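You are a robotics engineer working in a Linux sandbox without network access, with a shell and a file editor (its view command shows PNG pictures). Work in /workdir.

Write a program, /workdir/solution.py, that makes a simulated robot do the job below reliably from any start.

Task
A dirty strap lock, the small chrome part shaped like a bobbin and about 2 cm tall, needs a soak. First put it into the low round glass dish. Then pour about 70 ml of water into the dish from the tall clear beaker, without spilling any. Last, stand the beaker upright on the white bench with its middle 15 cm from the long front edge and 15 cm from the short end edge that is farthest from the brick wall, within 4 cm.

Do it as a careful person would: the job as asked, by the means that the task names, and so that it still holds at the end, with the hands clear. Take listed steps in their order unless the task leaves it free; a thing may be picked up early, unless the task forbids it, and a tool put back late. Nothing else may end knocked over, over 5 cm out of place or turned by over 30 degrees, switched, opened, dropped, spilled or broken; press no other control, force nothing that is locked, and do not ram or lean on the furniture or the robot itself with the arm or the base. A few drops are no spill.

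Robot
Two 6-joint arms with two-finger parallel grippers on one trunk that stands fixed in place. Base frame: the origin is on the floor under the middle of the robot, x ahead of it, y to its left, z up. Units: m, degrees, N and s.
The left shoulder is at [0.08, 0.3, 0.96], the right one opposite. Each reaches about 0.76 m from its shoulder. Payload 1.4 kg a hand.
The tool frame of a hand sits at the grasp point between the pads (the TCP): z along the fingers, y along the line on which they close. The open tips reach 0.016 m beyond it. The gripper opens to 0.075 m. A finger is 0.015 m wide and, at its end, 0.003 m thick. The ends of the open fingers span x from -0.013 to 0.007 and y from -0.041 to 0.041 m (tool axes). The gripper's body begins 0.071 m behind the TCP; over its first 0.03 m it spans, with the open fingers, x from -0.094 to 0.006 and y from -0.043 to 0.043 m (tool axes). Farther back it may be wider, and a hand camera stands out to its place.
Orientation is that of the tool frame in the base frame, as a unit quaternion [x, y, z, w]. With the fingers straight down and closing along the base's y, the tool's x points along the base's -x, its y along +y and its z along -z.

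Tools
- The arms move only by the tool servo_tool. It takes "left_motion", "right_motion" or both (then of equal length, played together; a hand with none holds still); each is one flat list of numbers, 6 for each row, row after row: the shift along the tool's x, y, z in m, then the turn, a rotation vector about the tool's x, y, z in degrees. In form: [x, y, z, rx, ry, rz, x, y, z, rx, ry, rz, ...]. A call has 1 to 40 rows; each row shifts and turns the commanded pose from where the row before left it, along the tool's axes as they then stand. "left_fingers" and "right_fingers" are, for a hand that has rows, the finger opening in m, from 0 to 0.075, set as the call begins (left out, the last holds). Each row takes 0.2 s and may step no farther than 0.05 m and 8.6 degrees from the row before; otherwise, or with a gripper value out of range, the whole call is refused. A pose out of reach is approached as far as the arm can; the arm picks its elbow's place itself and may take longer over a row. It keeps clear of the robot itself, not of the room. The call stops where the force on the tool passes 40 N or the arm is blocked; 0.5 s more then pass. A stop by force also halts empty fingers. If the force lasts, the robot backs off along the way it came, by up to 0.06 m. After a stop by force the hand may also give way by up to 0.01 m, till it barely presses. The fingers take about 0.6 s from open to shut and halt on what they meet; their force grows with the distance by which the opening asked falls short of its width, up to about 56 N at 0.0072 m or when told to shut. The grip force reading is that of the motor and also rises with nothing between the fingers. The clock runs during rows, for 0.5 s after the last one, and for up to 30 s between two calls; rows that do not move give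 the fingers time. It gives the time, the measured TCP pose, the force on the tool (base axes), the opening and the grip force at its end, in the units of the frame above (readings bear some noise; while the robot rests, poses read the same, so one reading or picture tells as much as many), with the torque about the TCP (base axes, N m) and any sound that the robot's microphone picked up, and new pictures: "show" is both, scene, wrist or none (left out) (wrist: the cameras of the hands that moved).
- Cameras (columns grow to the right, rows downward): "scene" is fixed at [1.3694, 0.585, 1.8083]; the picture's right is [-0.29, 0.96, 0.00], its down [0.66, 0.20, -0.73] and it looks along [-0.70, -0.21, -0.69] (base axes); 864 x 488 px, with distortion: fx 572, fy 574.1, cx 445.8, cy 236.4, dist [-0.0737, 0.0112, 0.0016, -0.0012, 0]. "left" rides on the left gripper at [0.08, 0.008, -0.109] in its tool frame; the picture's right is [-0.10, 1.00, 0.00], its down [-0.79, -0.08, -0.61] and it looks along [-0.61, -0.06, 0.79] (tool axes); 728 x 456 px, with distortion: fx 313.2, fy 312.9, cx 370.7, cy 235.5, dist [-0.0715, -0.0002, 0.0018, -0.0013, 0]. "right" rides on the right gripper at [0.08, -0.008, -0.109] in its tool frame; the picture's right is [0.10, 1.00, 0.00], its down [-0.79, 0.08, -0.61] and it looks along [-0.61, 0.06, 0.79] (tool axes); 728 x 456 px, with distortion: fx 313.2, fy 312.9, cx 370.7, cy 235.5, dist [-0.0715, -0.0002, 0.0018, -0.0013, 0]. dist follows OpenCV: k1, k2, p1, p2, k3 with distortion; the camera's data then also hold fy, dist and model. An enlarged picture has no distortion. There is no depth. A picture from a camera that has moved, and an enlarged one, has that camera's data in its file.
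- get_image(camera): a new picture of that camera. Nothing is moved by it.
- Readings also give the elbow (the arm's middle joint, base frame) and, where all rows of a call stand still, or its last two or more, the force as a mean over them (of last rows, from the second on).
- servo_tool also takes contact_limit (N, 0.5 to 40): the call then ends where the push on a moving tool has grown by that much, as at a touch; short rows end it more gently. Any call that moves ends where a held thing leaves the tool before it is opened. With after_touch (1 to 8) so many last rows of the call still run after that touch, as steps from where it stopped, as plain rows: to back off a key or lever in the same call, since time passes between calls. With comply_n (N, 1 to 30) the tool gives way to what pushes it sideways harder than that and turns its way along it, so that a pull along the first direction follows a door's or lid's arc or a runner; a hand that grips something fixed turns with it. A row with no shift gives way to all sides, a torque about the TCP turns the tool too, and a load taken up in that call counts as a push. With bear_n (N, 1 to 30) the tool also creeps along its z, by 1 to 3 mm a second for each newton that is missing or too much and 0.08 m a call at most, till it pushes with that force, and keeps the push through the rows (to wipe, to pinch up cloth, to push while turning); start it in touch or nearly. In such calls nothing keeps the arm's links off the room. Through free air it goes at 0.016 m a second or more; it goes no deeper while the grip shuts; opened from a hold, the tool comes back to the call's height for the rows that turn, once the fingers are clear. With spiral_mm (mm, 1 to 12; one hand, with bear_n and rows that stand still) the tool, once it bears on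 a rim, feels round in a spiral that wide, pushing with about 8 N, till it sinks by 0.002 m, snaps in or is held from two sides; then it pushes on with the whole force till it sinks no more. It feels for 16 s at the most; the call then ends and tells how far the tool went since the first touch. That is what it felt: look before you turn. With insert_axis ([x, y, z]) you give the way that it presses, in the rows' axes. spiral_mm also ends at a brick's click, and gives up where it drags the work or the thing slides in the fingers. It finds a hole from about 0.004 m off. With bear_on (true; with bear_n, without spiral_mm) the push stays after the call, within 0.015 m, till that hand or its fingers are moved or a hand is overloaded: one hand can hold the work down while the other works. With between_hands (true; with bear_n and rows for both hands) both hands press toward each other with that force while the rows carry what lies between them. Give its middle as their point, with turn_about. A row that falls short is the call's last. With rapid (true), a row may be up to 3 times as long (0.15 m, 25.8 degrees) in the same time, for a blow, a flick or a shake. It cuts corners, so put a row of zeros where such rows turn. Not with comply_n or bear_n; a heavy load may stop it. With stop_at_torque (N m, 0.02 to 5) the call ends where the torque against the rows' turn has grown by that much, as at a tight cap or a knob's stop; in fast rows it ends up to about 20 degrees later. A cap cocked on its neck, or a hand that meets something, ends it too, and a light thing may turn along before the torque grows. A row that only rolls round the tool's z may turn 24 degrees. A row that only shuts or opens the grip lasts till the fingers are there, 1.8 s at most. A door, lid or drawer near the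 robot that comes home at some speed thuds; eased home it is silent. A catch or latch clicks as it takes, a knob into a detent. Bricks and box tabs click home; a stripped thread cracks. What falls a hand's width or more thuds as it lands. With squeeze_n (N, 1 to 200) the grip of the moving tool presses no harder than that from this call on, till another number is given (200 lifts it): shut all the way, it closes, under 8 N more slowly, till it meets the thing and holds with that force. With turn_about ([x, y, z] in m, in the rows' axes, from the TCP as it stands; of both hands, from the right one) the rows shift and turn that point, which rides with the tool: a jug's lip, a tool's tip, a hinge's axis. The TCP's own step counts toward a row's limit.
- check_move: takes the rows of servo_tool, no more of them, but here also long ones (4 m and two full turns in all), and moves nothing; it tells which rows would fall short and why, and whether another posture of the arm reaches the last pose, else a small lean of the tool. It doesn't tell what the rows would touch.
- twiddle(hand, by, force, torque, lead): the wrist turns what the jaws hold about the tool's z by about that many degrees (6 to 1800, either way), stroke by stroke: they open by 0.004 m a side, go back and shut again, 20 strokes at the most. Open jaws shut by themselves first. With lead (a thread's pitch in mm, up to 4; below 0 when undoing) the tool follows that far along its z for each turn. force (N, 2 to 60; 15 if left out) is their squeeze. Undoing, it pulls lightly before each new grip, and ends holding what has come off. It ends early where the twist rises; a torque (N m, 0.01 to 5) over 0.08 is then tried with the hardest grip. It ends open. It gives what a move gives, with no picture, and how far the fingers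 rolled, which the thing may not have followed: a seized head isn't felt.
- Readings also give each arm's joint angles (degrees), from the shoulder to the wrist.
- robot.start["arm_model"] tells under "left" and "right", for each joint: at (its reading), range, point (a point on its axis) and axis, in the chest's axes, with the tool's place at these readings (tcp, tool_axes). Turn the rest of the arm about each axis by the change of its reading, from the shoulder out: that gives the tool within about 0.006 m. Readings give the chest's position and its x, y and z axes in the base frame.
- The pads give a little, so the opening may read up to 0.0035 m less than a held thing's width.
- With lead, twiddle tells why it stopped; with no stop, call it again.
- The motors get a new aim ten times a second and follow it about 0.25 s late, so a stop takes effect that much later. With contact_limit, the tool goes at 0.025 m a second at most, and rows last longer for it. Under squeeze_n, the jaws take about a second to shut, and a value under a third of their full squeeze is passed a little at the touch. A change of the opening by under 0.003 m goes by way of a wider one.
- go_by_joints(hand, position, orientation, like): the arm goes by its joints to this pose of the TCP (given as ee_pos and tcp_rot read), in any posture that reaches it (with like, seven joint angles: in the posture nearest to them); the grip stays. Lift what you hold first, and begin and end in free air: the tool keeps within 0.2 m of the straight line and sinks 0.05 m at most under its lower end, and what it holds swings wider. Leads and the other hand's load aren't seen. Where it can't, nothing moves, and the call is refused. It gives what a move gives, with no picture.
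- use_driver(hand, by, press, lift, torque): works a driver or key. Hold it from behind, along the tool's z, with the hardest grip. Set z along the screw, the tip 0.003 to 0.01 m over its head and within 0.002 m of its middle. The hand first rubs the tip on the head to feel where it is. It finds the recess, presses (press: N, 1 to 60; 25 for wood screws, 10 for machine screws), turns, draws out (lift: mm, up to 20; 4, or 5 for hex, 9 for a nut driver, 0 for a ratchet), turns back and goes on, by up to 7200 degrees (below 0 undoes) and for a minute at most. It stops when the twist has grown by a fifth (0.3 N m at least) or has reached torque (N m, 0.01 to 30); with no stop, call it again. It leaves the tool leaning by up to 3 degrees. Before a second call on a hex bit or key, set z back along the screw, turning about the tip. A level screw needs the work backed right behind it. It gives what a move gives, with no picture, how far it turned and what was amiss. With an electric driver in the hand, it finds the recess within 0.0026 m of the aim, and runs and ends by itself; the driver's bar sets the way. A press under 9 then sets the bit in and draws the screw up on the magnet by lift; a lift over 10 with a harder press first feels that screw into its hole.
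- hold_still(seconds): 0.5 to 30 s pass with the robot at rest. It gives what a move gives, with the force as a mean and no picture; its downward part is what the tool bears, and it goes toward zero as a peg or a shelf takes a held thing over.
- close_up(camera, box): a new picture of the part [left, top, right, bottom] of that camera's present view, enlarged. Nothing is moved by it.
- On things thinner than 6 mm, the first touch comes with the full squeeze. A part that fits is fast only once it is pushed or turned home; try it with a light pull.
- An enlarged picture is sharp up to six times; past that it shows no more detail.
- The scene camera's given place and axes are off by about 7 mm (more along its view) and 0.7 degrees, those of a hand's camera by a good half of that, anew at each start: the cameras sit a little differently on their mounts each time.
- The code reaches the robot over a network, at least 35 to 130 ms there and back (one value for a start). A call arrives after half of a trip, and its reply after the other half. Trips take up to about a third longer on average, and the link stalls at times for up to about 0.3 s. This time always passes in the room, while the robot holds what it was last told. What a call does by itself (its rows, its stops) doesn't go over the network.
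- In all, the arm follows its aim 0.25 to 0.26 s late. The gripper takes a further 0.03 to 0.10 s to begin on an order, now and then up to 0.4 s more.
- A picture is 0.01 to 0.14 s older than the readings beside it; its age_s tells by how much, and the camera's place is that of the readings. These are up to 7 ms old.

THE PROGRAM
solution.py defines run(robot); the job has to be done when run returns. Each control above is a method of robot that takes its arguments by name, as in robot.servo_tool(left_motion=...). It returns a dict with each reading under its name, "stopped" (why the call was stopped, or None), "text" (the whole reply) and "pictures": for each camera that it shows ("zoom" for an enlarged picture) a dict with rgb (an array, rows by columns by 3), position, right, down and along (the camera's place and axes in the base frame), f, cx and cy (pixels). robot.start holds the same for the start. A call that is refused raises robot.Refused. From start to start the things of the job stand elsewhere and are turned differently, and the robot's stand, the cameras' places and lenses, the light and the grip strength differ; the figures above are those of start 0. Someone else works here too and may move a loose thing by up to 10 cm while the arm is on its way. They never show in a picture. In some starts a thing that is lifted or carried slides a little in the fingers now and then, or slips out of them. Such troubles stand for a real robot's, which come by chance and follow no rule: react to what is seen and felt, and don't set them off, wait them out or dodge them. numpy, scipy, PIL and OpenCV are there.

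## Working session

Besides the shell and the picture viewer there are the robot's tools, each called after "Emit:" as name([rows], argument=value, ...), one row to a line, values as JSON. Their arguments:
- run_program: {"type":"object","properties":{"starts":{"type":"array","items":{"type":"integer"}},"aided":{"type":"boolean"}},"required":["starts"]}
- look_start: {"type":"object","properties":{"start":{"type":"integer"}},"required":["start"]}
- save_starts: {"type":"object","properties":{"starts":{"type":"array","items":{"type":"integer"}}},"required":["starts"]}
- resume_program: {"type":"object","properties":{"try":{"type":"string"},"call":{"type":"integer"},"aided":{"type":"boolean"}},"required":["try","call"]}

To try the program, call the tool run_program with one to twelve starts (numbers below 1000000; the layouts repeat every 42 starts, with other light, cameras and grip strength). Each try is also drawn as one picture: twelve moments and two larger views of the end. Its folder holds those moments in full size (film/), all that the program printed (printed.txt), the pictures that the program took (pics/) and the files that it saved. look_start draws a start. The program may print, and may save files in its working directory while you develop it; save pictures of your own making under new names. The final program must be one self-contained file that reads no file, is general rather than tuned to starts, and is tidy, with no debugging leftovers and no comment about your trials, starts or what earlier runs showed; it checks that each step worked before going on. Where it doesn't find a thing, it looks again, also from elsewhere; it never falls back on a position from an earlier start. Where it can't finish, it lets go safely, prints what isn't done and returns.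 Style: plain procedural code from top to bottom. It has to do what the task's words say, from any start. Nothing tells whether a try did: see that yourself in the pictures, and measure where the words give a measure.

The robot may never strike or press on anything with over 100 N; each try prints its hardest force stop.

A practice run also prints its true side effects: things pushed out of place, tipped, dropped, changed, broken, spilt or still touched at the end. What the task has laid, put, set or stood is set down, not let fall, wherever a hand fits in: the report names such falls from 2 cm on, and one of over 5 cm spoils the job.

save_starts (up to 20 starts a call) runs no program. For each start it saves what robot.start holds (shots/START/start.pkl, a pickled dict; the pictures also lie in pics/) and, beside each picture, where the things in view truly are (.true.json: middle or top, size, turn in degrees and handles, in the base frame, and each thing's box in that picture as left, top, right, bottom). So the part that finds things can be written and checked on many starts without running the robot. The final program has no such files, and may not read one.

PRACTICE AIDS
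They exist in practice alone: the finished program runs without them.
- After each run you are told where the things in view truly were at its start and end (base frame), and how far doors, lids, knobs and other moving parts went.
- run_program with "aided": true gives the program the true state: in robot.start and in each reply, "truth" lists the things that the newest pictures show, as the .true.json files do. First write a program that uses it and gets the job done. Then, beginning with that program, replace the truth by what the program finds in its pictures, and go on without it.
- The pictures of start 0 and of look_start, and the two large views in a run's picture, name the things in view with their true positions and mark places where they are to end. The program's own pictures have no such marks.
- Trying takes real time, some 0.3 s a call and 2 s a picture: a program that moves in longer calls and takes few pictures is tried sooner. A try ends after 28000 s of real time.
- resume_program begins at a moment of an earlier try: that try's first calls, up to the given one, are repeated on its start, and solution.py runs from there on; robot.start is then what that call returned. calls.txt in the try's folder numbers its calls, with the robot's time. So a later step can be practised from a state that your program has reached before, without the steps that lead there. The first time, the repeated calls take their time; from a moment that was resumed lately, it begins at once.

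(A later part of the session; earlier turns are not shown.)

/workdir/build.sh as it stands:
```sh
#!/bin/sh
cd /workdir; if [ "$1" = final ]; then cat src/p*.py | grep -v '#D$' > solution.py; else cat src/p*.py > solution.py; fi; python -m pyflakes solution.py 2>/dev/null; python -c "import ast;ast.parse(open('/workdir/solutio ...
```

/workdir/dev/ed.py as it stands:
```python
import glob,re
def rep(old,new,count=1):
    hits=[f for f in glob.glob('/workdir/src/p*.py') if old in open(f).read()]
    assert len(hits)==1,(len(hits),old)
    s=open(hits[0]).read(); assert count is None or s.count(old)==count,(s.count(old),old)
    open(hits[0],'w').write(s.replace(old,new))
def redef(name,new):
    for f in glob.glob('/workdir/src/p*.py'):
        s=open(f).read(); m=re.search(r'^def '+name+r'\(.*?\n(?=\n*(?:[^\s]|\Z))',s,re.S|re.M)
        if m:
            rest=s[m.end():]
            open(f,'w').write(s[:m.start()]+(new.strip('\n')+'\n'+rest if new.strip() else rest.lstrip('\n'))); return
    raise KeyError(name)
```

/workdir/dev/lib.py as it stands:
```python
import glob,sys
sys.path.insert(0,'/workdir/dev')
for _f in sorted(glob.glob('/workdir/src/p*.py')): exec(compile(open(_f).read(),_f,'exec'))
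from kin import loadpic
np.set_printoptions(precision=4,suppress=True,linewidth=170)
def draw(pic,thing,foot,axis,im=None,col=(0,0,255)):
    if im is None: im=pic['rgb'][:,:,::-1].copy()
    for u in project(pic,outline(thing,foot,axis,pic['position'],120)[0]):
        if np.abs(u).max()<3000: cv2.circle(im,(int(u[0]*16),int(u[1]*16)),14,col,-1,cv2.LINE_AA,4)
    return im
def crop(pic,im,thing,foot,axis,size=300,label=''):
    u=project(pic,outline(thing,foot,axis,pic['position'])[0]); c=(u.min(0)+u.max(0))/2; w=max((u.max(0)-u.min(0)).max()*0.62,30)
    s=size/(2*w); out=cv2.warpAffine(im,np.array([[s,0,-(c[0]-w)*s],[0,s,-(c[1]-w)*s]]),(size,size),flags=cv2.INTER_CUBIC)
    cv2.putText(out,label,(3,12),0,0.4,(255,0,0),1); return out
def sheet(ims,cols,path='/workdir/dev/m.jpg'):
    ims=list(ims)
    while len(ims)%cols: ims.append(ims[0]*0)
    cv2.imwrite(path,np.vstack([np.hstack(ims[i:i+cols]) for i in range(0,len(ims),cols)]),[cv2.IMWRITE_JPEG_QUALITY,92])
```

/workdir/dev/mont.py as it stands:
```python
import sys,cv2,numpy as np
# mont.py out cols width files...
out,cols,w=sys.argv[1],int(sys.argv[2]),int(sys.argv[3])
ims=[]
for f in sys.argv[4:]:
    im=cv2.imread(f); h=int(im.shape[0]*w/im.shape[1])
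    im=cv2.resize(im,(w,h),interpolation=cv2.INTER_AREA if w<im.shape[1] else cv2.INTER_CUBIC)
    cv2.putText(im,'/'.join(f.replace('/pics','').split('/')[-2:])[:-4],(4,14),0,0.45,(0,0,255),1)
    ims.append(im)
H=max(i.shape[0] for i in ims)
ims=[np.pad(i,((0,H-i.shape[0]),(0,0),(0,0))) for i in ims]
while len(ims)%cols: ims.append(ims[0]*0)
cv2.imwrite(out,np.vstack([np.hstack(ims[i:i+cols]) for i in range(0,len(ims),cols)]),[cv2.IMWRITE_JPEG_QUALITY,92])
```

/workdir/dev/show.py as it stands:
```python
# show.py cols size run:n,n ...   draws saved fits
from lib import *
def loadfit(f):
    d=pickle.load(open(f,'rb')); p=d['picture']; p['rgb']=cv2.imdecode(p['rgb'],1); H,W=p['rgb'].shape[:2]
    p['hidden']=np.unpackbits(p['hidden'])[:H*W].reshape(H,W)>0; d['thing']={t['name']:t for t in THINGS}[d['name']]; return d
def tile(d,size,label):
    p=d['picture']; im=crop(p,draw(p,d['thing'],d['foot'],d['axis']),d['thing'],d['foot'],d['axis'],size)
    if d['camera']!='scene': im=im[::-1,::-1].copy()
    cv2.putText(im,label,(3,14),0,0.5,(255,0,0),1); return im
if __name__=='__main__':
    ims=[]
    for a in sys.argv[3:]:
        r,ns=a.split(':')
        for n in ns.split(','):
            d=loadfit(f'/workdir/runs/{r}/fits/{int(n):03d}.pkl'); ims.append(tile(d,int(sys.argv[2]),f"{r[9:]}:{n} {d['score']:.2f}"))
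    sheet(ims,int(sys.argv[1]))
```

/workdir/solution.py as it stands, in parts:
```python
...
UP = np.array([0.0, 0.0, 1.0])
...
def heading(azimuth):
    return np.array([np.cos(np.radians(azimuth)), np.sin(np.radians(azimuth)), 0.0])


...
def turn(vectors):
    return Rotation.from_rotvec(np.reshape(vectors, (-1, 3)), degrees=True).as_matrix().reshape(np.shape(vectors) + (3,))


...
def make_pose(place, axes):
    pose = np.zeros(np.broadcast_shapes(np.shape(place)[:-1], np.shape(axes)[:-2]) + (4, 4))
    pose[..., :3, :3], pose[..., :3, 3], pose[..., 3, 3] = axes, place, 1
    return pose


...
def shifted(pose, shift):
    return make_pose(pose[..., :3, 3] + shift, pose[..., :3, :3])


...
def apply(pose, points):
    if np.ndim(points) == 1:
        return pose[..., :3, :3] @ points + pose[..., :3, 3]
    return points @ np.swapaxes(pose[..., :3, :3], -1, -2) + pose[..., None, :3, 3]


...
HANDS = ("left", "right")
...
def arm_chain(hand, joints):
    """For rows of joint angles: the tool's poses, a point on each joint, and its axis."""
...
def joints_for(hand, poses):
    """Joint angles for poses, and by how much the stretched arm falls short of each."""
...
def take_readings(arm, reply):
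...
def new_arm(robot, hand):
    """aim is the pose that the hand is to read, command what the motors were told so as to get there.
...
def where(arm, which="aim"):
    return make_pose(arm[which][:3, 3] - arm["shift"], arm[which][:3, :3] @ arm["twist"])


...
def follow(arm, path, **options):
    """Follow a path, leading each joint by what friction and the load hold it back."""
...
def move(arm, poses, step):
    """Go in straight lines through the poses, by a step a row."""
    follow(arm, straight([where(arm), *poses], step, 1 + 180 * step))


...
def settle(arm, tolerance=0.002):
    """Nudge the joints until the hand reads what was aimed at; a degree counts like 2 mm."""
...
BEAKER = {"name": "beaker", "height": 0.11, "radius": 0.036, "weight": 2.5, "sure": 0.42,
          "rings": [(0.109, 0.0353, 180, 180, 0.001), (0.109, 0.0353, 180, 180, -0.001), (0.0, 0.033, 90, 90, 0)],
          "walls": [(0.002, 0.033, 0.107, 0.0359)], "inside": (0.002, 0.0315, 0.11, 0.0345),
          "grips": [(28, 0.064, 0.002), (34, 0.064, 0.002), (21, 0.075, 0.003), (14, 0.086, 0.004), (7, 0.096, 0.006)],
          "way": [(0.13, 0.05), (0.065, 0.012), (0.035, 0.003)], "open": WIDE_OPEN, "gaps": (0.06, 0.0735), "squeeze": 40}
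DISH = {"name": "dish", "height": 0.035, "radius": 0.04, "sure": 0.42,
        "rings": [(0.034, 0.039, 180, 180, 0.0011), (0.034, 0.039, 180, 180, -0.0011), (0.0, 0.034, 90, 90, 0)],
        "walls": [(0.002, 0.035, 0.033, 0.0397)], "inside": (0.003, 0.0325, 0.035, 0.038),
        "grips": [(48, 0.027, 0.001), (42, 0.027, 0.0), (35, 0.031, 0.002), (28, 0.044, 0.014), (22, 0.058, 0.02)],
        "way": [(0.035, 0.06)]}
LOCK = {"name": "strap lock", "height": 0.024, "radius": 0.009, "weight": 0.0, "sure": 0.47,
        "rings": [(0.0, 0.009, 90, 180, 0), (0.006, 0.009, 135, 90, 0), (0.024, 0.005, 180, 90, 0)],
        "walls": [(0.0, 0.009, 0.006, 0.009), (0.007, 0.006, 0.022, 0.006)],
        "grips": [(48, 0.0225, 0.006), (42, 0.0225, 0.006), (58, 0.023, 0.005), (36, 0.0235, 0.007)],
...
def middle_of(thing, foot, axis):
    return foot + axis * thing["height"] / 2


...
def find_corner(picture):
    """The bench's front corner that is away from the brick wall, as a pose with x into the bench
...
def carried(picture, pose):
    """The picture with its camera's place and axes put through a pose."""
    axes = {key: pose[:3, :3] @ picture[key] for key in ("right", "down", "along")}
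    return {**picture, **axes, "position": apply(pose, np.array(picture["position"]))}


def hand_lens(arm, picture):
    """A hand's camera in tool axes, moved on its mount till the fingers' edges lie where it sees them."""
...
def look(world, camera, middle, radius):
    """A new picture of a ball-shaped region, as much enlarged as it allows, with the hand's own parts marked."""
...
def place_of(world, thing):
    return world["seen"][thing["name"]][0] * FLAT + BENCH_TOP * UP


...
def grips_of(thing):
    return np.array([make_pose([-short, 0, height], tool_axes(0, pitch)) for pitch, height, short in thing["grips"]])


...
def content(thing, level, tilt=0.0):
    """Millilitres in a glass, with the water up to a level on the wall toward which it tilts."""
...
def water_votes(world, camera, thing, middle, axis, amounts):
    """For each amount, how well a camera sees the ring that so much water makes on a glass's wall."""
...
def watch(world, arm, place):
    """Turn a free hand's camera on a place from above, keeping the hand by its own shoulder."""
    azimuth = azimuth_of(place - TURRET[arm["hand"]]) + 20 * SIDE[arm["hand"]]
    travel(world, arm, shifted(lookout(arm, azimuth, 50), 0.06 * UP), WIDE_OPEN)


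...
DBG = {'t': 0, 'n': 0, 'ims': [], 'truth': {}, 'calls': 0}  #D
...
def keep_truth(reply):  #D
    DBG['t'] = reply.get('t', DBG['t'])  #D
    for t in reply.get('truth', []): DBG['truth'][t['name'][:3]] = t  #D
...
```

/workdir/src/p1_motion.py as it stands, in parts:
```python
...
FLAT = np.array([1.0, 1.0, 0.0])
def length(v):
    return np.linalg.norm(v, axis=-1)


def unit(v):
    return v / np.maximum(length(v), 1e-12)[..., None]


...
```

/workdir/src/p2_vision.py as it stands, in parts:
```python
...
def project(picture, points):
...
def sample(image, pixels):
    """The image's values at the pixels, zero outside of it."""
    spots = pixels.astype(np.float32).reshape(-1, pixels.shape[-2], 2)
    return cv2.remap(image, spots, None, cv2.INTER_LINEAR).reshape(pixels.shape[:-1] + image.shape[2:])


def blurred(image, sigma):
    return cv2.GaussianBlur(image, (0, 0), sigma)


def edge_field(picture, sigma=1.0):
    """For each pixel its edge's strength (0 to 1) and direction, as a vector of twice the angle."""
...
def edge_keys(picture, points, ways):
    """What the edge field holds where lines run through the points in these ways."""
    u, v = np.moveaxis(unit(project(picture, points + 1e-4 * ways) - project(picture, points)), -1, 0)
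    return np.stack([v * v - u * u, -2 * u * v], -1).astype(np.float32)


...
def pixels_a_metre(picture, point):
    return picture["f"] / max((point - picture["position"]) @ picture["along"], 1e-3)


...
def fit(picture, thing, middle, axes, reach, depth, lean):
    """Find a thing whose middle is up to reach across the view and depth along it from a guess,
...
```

View /workdir/dev/m.jpg

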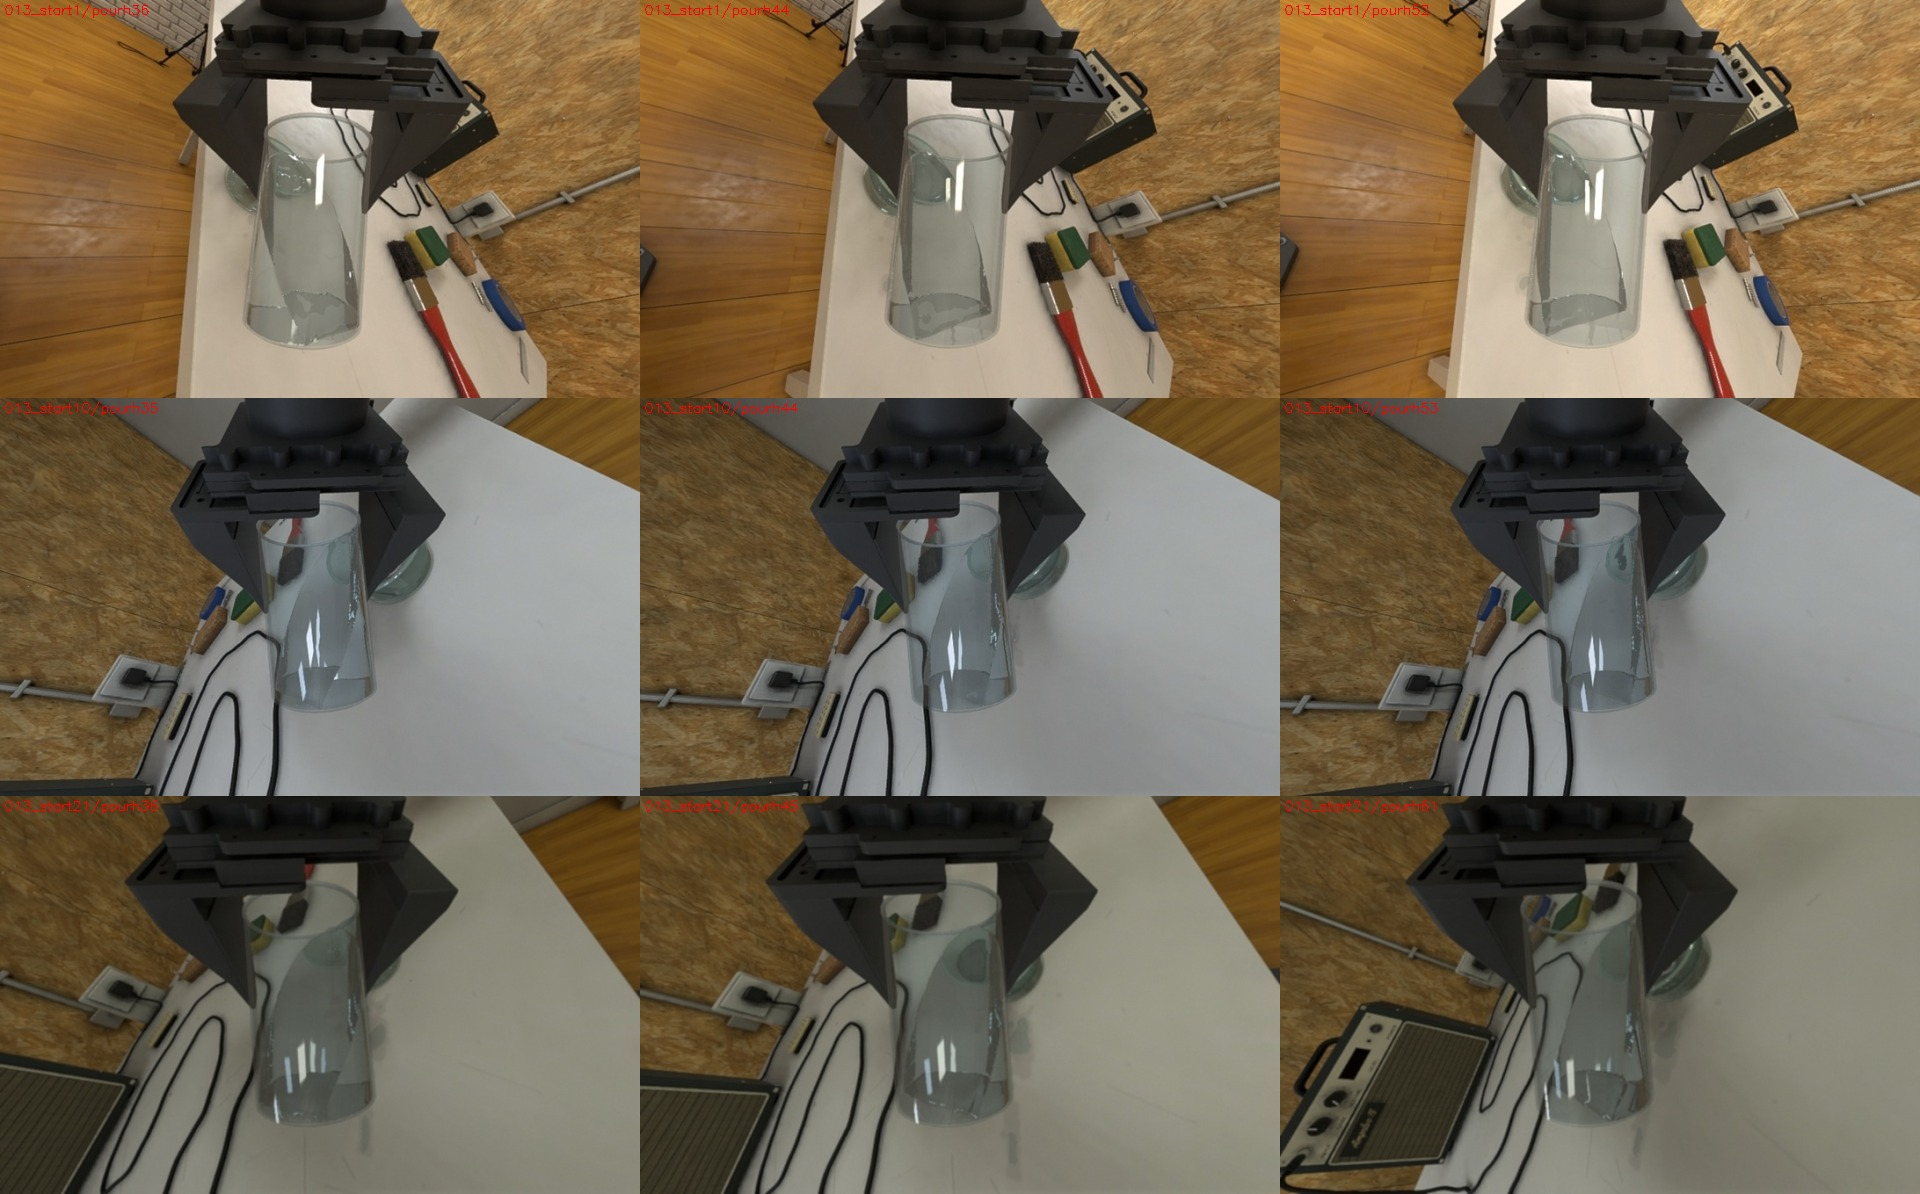

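```bash
cd /workdir && cat dev/exp_pour.py; echo ------; cat dev/exp_play.py; sed -n 60,72p runs/013_start21/calls.txt | cut -c1-150; cat runs/015_start21/printed.txt | head -30; ls runs/015_start21 runs/014_start21
```

```text
import sys; sys.path.insert(0,'/workdir/dev')
from kin import zoom
PSI,BACK,CLEAR,RATE,END,SIDEOFF=70,0.012,0.012,0.2,68,0.0
def run(robot):
    s=robot.start; c=s['pictures']['scene']
    T={t['name'].split()[0]:np.array(t.get('centre',t.get('top'))) for t in s['truth']}
    h='left'; arm=new_arm(robot,h)
    def tr(tag=''):
        r=robot.get_image(camera=h); t={t['name'][:3]:t for t in r['truth']}
        print(tag,t['bea']['centre'],t['bea']['tilt'],t['bea']['foot_top_z'],'in tool',(apply(np.linalg.inv(arm['pose']),np.array(t['bea']['centre']))*1000).round(1),'miss',round(miss(arm)*1000,1), t.get('gla',{}).get('centre'))
        return np.array(t['bea']['centre'])
    follow(arm,straight([arm['aim'],shifted(arm['aim'],UP*(1.02-arm['aim'][2,3])),make_pose([0.38,0.3,1.1],tool_axes(0,45))],0.03,6))
    B=T['beaker'].copy(); B[2]=1.003; az=azimuth_of(B-TURRET[h]); d=heading(az)
    G=make_pose(B-0.003*d+0.005*np.cross(UP,d),tool_axes(az,27))
    follow(arm,straight([arm['aim'],shifted(G,-0.09*d+0.04*UP),shifted(G,-0.05*d+0.012*UP)],0.02,5)); settle(arm)
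    follow(arm,straight([arm['aim'],G],0.005)); settle(arm)
    print(set_fingers(arm,0.0,squeeze_n=40)); b=tr('shut')
    arm['load']=2.4
    follow(arm,straight([G,shifted(G,0.03*UP)],0.004)); tr('lift'); settle(arm); b=tr('lift')
    hold=np.linalg.inv(arm['pose'])@make_pose(b-0.055*UP,turn(UP*az))
    D=T['glass'].copy(); D[2]=0.94
    azd=azimuth_of(D-TURRET[h])-10
    f=heading(azd-PSI); k=np.cross(UP,f)
    def P(t,fix=0):
        Q=turn(k*t)
        back=np.interp(t,[0,45],[0.06,BACK]); hl=np.interp(t,[0,50],[0.03,CLEAR])+0.11*np.cos(np.radians(t))
        lip=D-back*f+max(hl,0.06)*UP+fix+SIDEOFF*k
        return make_pose(lip-Q@(0.035*f+0.11*UP),Q@turn(UP*azd))@np.linalg.inv(hold)
    print(joints_for(h,np.array([P(t) for t in (0,30,60,70)])).round())
    follow(arm,straight([arm['aim'],P(0)],0.01,2)); settle(arm); tr('beside')
    follow(arm,[P(t) for t in range(2,51,2)]); settle(arm); b=tr('50')
    fix=apply(P(50)@hold,0.055*UP)-b; print('fix',fix)
    follow(arm,[P(t,fix) for t in range(50,56,1)]); settle(arm); b=tr('55')
    for t in range(55,END,1):
        learn_trim(arm,0.4)
        follow(arm,[P(x,fix) for x in np.arange(t+RATE,t+1.01,RATE)])
        if t>=57 and t%2==1: zoom(robot,c,D+0.04*UP-0.02*f,72); tr(t+1)
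    robot.hold_still(seconds=4); zoom(robot,c,D+0.04*UP-0.02*f,72)
    follow(arm,[P(t,fix) for t in range(END-2,-1,-2)]); tr('back')
    robot.close_up(camera=h,box=[130,30,610,330])
    follow(arm,straight([arm['aim'],shifted(G,0.03*UP)],0.01,2))
    follow(arm,straight([arm['aim'],G],0.004)); arm['load']=0; follow(arm,[G]*3)
    set_fingers(arm,0.075)
    follow(arm,straight([G,shifted(G,-0.05*d+0.015*UP),shifted(G,-0.1*d+0.05*UP)],0.008)); tr('out')
    zoom(robot,c,(B+D)/2,72)
------
def run(robot):
    h='left'; arm=new_arm(robot,h); out=[]
    q0=joints_for(h,arm['read'])[0]
    for j,amp in ((0,2.5),(4,5),(5,8)):
        for d in amp*np.array([0,.5,1,.8,.6,.4,.2,0,-.2,-.5,-1,-.8,-.6,-.4,-.2,0,.2,.5,0]):
            q=q0.copy(); q[j]+=d+(1 if j==0 else 2)*0
            q[0]+=2.5
            send(arm,arm_chain(h,q[None])[0])
            r=robot.get_image(camera=h); t={t['name'][:3]:t for t in r['truth']}['bea']
            b=apply(np.linalg.inv(arm['read']),np.array(t['centre']))*1000
            print(j,d,(arm['joints']-q0)[[0,4,5]],b,t['tilt'])
60 88.8 s servo_tool
61 90.7 s servo_tool
62 92.3 s servo_tool
63 92.4 s close_up
64 93.1 s close_up
65 96.4 s servo_tool
66 96.4 s close_up
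67 99.7 s servo_tool
68 100.0 s close_up
69 103.2 s servo_tool
70 103.3 s close_up
71 103.7 s close_up
72 110.3 s servo_tool
0 0.0 [2.6 0.1 0.5] [ 8.5 -2.2  0.1] 1
0 1.25 [3.7 0.1 0.2] [ 9.  -2.4  0.3] 1
0 2.5 [5.  0.1 0. ] [ 9.  -1.5  0.1] 1
0 2.0 [4.7 0.1 0.2] [ 9.7  0.6 -1. ] 1
0 1.5 [4.2 0.1 0.3] [ 9.3  0.2 -0.2] 1
0 1.0 [3.8 0.3 0.2] [ 8.8  0.2 -0.7] 1
0 0.5 [3.3 0.3 0.4] [ 8.9  0.2 -0.6] 1
0 0.0 [2.8 0.3 0.3] [ 9.2  0.5 -0.3] 1
0 -0.5 [2.4 0.2 0.5] [ 8.3 -0.7  0.1] 1
0 -1.25 [1.8 0.3 0.4] [ 8.9  0.3 -1.2] 1
0 -2.5 [0.3 0.3 0.3] [ 9.  -0.3 -0.6] 1
0 -2.0 [0.6 0.4 0.3] [ 8.7 -2.6  0.5] 1
0 -1.5 [1.  0.2 0.4] [ 8.1 -2.   0.7] 1
0 -1.0 [1.5 0.3 0.4] [ 9.3 -2.1  0.5] 1
0 -0.5 [2.1 0.4 0.3] [ 9.3 -2.   0.4] 1
0 0.0 [2.3 0.3 0.4] [ 9.6 -1.8 -0.6] 1
0 0.5 [3.  0.3 0.2] [ 9.9 -2.  -0.7] 1
0 1.25 [3.5 0.2 0.3] [ 9.7 -2.2 -0.8] 1
0 0.0 [2.8 0.3 0.4] [10.4  0.8 -1.7] 1
4 0.0 [2.8 0.3 0.3] [10.5  0.9 -1.7] 1
4 2.5 [2.8 2.5 0.3] [10.1  0.4 -1.1] 1
4 5.0 [2.8 4.8 0.3] [10.6 -0.3 -1.2] 2
4 4.0 [2.7 4.3 0.3] [ 9.7  0.7 -1.4] 2
4 3.0 [2.7 3.6 0.5] [10.5  0.7 -1.4] 1
4 2.0 [2.7 2.6 0.3] [ 9.9  0.4 -1.4] 1
4 1.0 [2.7 1.6 0.3] [ 9.7 -0.5 -0.6] 1
4 0.0 [2.6 0.5 0.3] [ 9.5  0.2 -1.2] 1
4 -1.0 [ 2.7 -0.3  0.3] [10.  -0.3 -1.2] 1
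4 -2.5 [ 2.6 -2.   0.3] [10.7  0.3 -1.5] 2
4 -5.0 [ 2.6 -4.4  0.3] [10.1  0.8 -1.5] 3
runs/014_start21:
calls.txt
film
film.png
pics
printed.txt
solution.py
trace.txt

runs/015_start21:
calls.txt
film
film.png
pics
printed.txt
solution.py
trace.txt
```

```bash
cd /workdir/dev && python - <<'E'
from ed import *
rep('''[(0.109, 0.0353, 180, 180, 0.001), (0.109, 0.0353, 180, 180, -0.001), (0.0, 0.033, 90, 90, 0)],
          "walls": [(0.002, 0.033, 0.107, 0.0359)], "inside": (0.002, 0.0315, 0.11, 0.0345),''',
'''[(0.109, 0.0351, 180, 180, 0.0011), (0.109, 0.0351, 180, 180, -0.0011), (0.0003, 0.0317, 90, 90, 0)],
          "walls": [(0.002, 0.0327, 0.107, 0.0357)], "inside": (0.002, 0.0317, 0.11, 0.034),''')
rep('''[(0.034, 0.039, 180, 180, 0.0011), (0.034, 0.039, 180, 180, -0.0011), (0.0, 0.034, 90, 90, 0)],
        "walls": [(0.002, 0.035, 0.033, 0.0397)], "inside": (0.003, 0.0325, 0.035, 0.038),''',
'''[(0.0344, 0.0389, 180, 180, 0.0012), (0.0344, 0.0389, 180, 180, -0.0012), (0.0003, 0.0347, 90, 90, 0)],
        "walls": [(0.002, 0.0359, 0.032, 0.0397)], "inside": (0.004, 0.034, 0.035, 0.038),''')
rep('''[(0.0, 0.009, 90, 180, 0), (0.006, 0.009, 135, 90, 0), (0.024, 0.005, 180, 90, 0)],
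        "walls": [(0.0, 0.009, 0.006, 0.009), (0.007, 0.006, 0.022, 0.006)],''',
'''[(0.0003, 0.0087, 90, 180, 0), (0.0056, 0.0087, 135, 90, 0), (0.0074, 0.006, 90, 90, 0), (0.0233, 0.0051, 180, 90, 0)],
        "walls": [(0.0005, 0.009, 0.005, 0.009), (0.008, 0.006, 0.022, 0.006)],''')
E
cat > exp_pour2.py <<'E'
def run(robot):
    q=open('/workdir/dev/queue.txt').read().split('\n'); open('/workdir/dev/queue.txt','w').write('\n'.join(q[1:]))
    P=dict(back=-0.005,rate=0.2,end=67.5,wait=4,start=55,ret=0.75,aside=-55,wait2=3); P.update(eval('dict('+q[0]+')')); print(P)
    s0=pickle.load(open('/workdir/shots/21/start.pkl','rb')); now=robot.start
    scene=carried(s0['pictures']['scene'],np.eye(4))
    world={"robot": robot, "scene": scene, "arms": {}, "seen": {}, "lock in dish": True, "supply": 180, "poured": 0.0, "upset": False}
    for hand in HANDS:
        arm=world['arms'][hand]=new_arm(robot,hand); take_readings(arm,s0); arm['lens']=hand_lens(arm,s0['pictures'][hand]); take_readings(arm,now); arm['way out']=[]
    world['bench'],_=find_corner(scene)
    def truth():
        keep_truth(robot.get_image(camera='scene')); return np.array(DBG['truth']['bea']['centre']),np.array(DBG['truth']['gla']['centre'])
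    B,D=truth(); arm=world['arms']['left']; other=world['arms']['right']
    world['seen']['dish']=(D,UP); arm.update(held=BEAKER,load=2.5,grip=grips_of(BEAKER)[0])
    arm['command']=arm_chain('left',joints_for('left',arm['read'][None])[0]+[0,-1.3,-1.2,-2.5,0,0])[0][0]
    arm['shift']=apply(arm['read']@np.linalg.inv(arm['grip']),0.055*UP)-B
    facing=-35; way=facing+P['aside']
    def path(tilts):
        tilts=np.array(tilts,float); ahead=heading(way); spins=turn(np.outer(tilts,np.cross(UP,ahead)))
        back=np.interp(tilts,[0,30,55],[0.072,0.035,P['back']])
        height=np.interp(tilts,[0,50],[0.025,0.014])+0.11*np.cos(np.radians(tilts))
        height=np.maximum(height,np.where(tilts>50,0.035+0.008+(0.04-back)/np.tan(np.radians(tilts+1e-3)),0))
        lips=place_of(world,DISH)-np.outer(back,ahead)+np.outer(height,UP)
        return make_pose(lips-spins@(0.035*ahead+0.11*UP),spins@turn(facing*UP))@arm['grip']
    def fix():
        B,_=truth(); e=apply(where(arm,'read')@np.linalg.inv(arm['grip']),0.055*UP)-B; arm['shift']=arm['shift']+e; print('fix',e*1000,DBG['truth']['bea']['tilt'],DBG['truth']['bea']['foot_top_z'])
    ims=[]
    def snap(tag):
        for cam in ('scene','right'):
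            p=look(world,cam,place_of(world,DISH)+0.02*UP-0.03*heading(way),0.065); im=p['rgb'][:,:,::-1]
            im=cv2.resize(im if cam=='scene' else im[::-1,::-1],(600,350),interpolation=cv2.INTER_AREA); cv2.putText(im,tag,(5,18),0,0.6,(255,0,0),1); ims.append(im)
    move(arm,path([0]),0.01); settle(arm); fix()
    watch(world,other,place_of(world,DISH))
    follow(arm,path(np.linspace(0,45,22))); settle(arm); fix()
    follow(arm,path(np.linspace(45,P['start'],12))); settle(arm); fix()
    mid=64
    follow(arm,path(np.arange(P['start'],P['end']+0.01,P['rate'])))
    snap('end'); robot.hold_still(seconds=P['wait']); snap('waited'); truth(); print(DBG['truth']['bea'])
    follow(arm,path(np.arange(P['end'],P['end']-7,-P['ret']))); robot.hold_still(seconds=P['wait2']); snap('back')
    follow(arm,path(np.linspace(P['end']-7,0,28))); settle(arm); robot.hold_still(seconds=2)
    move(arm,[shifted(where(arm),-0.07*heading(way))],0.01); robot.hold_still(seconds=2); snap('away')
    stand=where(arm,'read')@np.linalg.inv(arm['grip']); a=np.arange(50,200,0.5)
    print('left',a[water_votes(world,'scene',BEAKER,middle_of(BEAKER,stand[:3,3],stand[:3,2]),stand[:3,2],a).argmax()],'of',content(BEAKER,0.0568))
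    cv2.imwrite('seq.jpg',np.vstack([np.hstack(ims[0::2]),np.hstack(ims[1::2])]))
E
cd .. && ./build.sh && cat dev/exp_pour2.py >> solution.py && printf 'rate=0.2\nrate=1.0\nrate=2.5\n' > dev/queue.txt
```

```text
1204 solution.py
```

Emit:
resume_program(try="runs/013_start21", call=65, aided=true)

```text
start 21: the program ran to its end; ended at 156 s after 36 calls; force stops 0; side effects: water jug is still touched; picture: runs/016_start21/film.png
truly, at the start (base frame, m): chrome strap lock middle [0.467, 0.131, 0.952], turned 62.0 degrees; glass cleaning dish middle [0.578, 0.143, 0.958], turned -51.0 degrees; beaker of water middle [0.592, 0.293, 0.995], turned 64.0 degrees; bench front strip top [0.565, 0.33, 0.94], turned 0.0 degrees
truly, at the end (base frame, m): chrome strap lock middle [0.576, 0.146, 0.956], turned 69.0 degrees; glass cleaning dish middle [0.579, 0.142, 0.958], turned -52.0 degrees; beaker of water middle [0.581, 0.324, 1.014], turned 38.0 degrees; bench front strip top [0.565, 0.33, 0.94], turned 0.0 degrees; guitar lead middle [0.85, 0.332, 0.959]; red lead plug middle [0.78, 0.642, 0.947], turned 0.0 degrees; sponge middle [0.82, 0.02, 0.956]; dusting brush middle [0.72, -0.08, 0.948], turned 90.0 degrees
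{'back': -0.005, 'rate': 0.2, 'end': 67.5, 'wait': 4, 'start': 55, 'ret': 0.75, 'aside': -55, 'wait2': 3}
fix [ 1.2 -5.   1. ] 4 [0.96, 1.076]
fix [ 1.1  3.3 -6.4] 45 [0.947, 1.096]
fix [ 1.4  1.3 -0.3] 54 [0.942, 1.087]
{'name': 'beaker of water', 'centre': [0.577, 0.202, 1.013], 'size': [0.072, 0.07, 0.11], 'yaw': 14.0, 'tilt': 66, 'foot_top_z': [0.945, 1.081]}
left 128.5 of [179.5]
```

Emit:
resume_program(try="runs/013_start21", call=65, aided=true)

```text
start 21: the program ran to its end; ended at 146 s after 36 calls; force stops 0; side effects: water jug is still touched; picture: runs/017_start21/film.png
truly, at the start (base frame, m): chrome strap lock middle [0.467, 0.131, 0.952], turned 62.0 degrees; glass cleaning dish middle [0.578, 0.143, 0.958], turned -51.0 degrees; beaker of water middle [0.592, 0.293, 0.995], turned 64.0 degrees; bench front strip top [0.565, 0.33, 0.94], turned 0.0 degrees
truly, at the end (base frame, m): chrome strap lock middle [0.576, 0.147, 0.956], turned 69.0 degrees; glass cleaning dish middle [0.578, 0.143, 0.958], turned -51.0 degrees; beaker of water middle [0.581, 0.322, 1.016], turned 30.0 degrees; bench front strip top [0.565, 0.33, 0.94], turned 0.0 degrees; guitar lead middle [0.85, 0.332, 0.959]; red lead plug middle [0.78, 0.642, 0.947], turned 0.0 degrees; sponge middle [0.82, 0.02, 0.956]; dusting brush middle [0.72, -0.08, 0.948], turned 90.0 degrees
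{'back': -0.005, 'rate': 1.0, 'end': 67.5, 'wait': 4, 'start': 55, 'ret': 0.75, 'aside': -55, 'wait2': 3}
fix [-0.5 -2.9  1. ] 2 [0.961, 1.073]
fix [ 1.3  2.7 -4.3] 46 [0.947, 1.094]
fix [ 0.1  0.1 -1.4] 56 [0.943, 1.086]
{'name': 'beaker of water', 'centre': [0.578, 0.202, 1.011], 'size': [0.072, 0.07, 0.11], 'yaw': 12.0, 'tilt': 68, 'foot_top_z': [0.945, 1.077]}
left 119.0 of [179.5]
```

Emit:
resume_program(try="runs/013_start21", call=65, aided=true)

```text
start 21: the program ran to its end; ended at 144 s after 35 calls; force stops 0; side effects: water jug is still touched; picture: runs/018_start21/film.png
truly, at the start (base frame, m): chrome strap lock middle [0.467, 0.131, 0.952], turned 62.0 degrees; glass cleaning dish middle [0.578, 0.143, 0.958], turned -51.0 degrees; beaker of water middle [0.592, 0.293, 0.995], turned 64.0 degrees; bench front strip top [0.565, 0.33, 0.94], turned 0.0 degrees
truly, at the end (base frame, m): chrome strap lock middle [0.576, 0.147, 0.956], turned 69.0 degrees; glass cleaning dish middle [0.578, 0.143, 0.958], turned -52.0 degrees; beaker of water middle [0.578, 0.324, 1.013], turned 36.0 degrees; bench front strip top [0.565, 0.33, 0.94], turned 0.0 degrees; guitar lead middle [0.85, 0.332, 0.959]; red lead plug middle [0.78, 0.642, 0.947], turned 0.0 degrees; sponge middle [0.82, 0.02, 0.956]; dusting brush middle [0.72, -0.08, 0.948], turned 90.0 degrees
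{'back': -0.005, 'rate': 2.5, 'end': 67.5, 'wait': 4, 'start': 55, 'ret': 0.75, 'aside': -55, 'wait2': 3}
fix [-1.  -1.6  1.9] 2 [0.961, 1.074]
fix [ 1.1  0.9 -5.5] 46 [0.948, 1.095]
fix [ 1.1  1.  -1.2] 56 [0.943, 1.086]
{'name': 'beaker of water', 'centre': [0.577, 0.2, 1.012], 'size': [0.072, 0.07, 0.11], 'yaw': 12.0, 'tilt': 68, 'foot_top_z': [0.946, 1.078]}
left 122.5 of [179.5]
```

```bash
cd /workdir && python dev/mont.py dev/m.jpg 1 2000 runs/01[678]_start21/seq.jpg
```

```text
(no output)
```

View /workdir/dev/m.jpg

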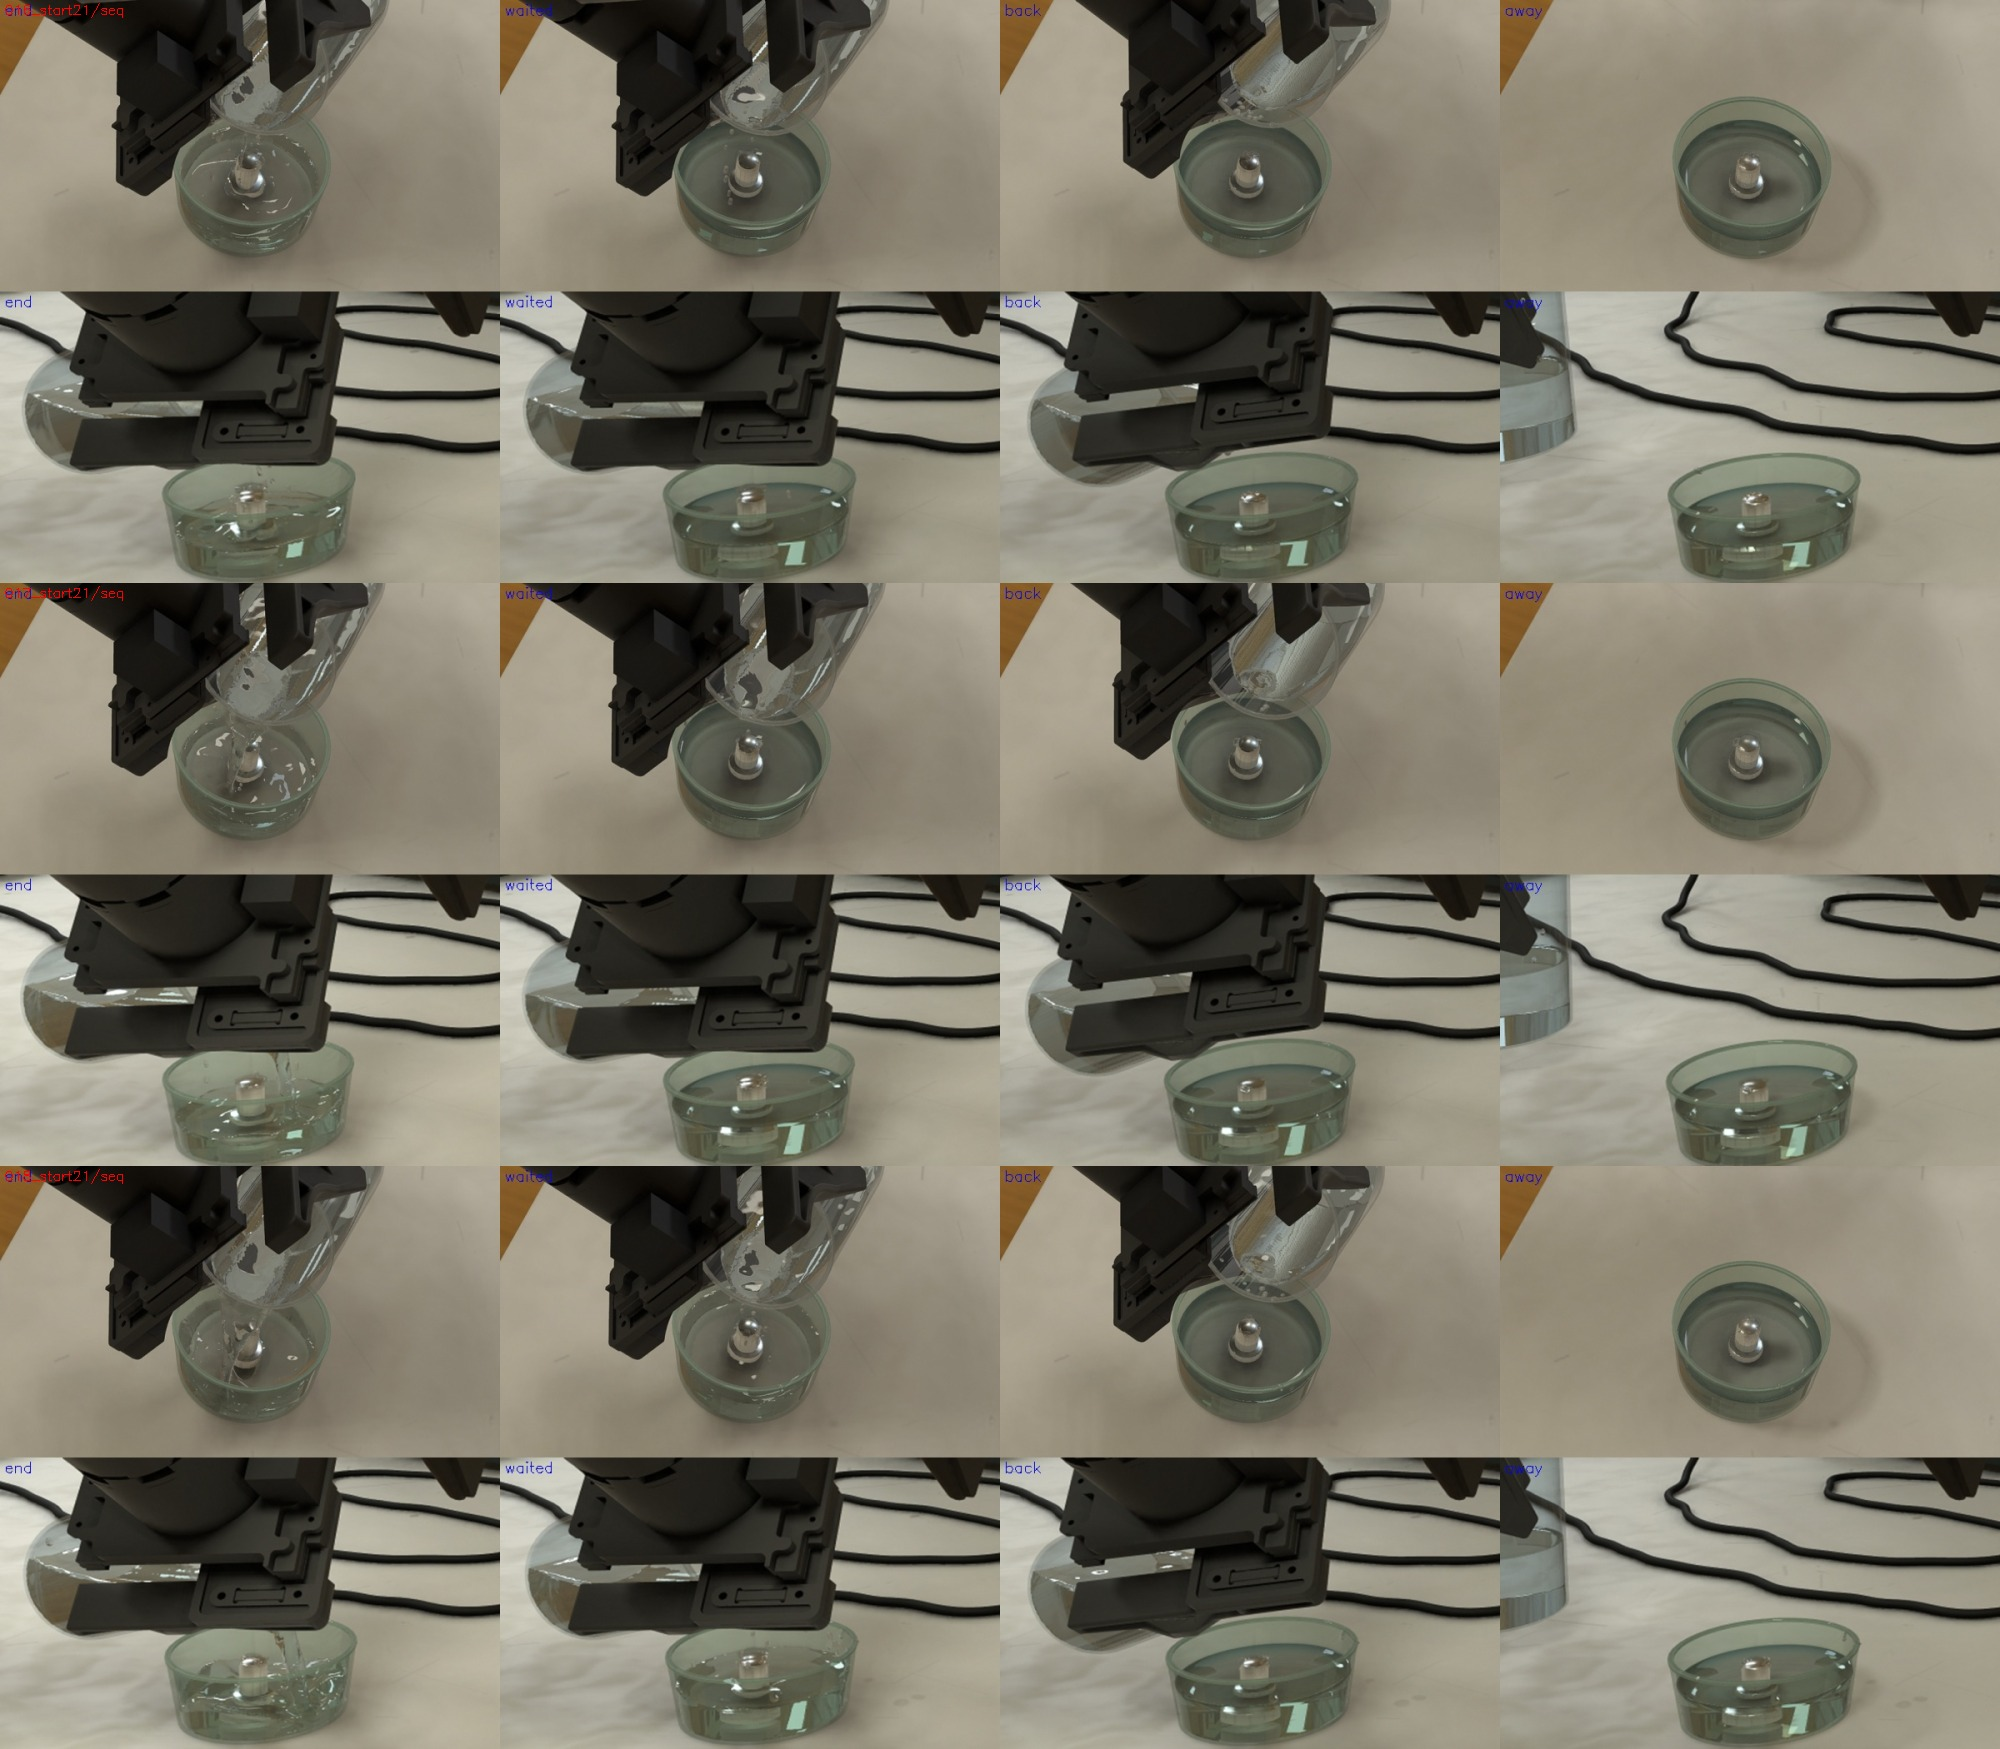

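```bash
cd /workdir/dev && cat > t10.py <<'E'
from show import *
import matplotlib; matplotlib.use('Agg'); import matplotlib.pyplot as plt
rows=[]
for f in sorted(glob.glob('/workdir/runs/013_*/fits/*.water')):
    d=loadfit(f[:-5]+'pkl'); p=d['picture']; th=d['thing']
    mid=middle_of(th,d['foot'],d['axis']); dist=length(mid-p['position'])
    if dist<0.3: continue
    s,foot,axis=fit(p,th,mid,[UP if th is DISH else d['axis']],0.008,0.02,1 if d['camera']=='scene' else 3)
    floor,narrow,top,wide=th['inside']; levels=np.arange(floor+0.003,top-0.004,0.0002)
    spokes=np.array([heading(a) for a in range(0,360,4)]); near=spokes@unit((p['position']-mid)*FLAT)
    rings=(foot+np.outer(levels,axis))[:,None]+np.interp(levels,[floor,top],[narrow,wide])[:,None,None]*spokes
    field=blurred(edge_field(p),0.0004*pixels_a_metre(p,mid)); v=(sample(field,project(p,rings))*edge_keys(p,rings,np.cross(UP,spokes))).sum(-1)
    ml=content(th,levels)-(3 if th is DISH else 0)
    def pk(v): 
        k=np.flatnonzero(v==ndimage.maximum_filter1d(v,15)); k=k[np.argsort(-v[k])[:2]]; return ' '.join('%5.1f(%.2f)'%((ml[i] if th is DISH else 180-ml[i]),v[i]-np.median(v)) for i in k)
    print(f[18:-6],d['camera'][0],th['name'][:4],'%.2f'%s,'all',pk(v.mean(1)),'| far',pk(v[:,near<0].mean(1)),'| near',pk(v[:,near>0].mean(1)))
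E
python t10.py 2>&1 | tail -50
```

```text
Traceback (most recent call last):
  File "/workdir/dev/t10.py", line 2, in <module>
    import matplotlib; matplotlib.use('Agg'); import matplotlib.pyplot as plt
    ^^^^^^^^^^^^^^^^^
ModuleNotFoundError: No module named 'matplotlib'
```

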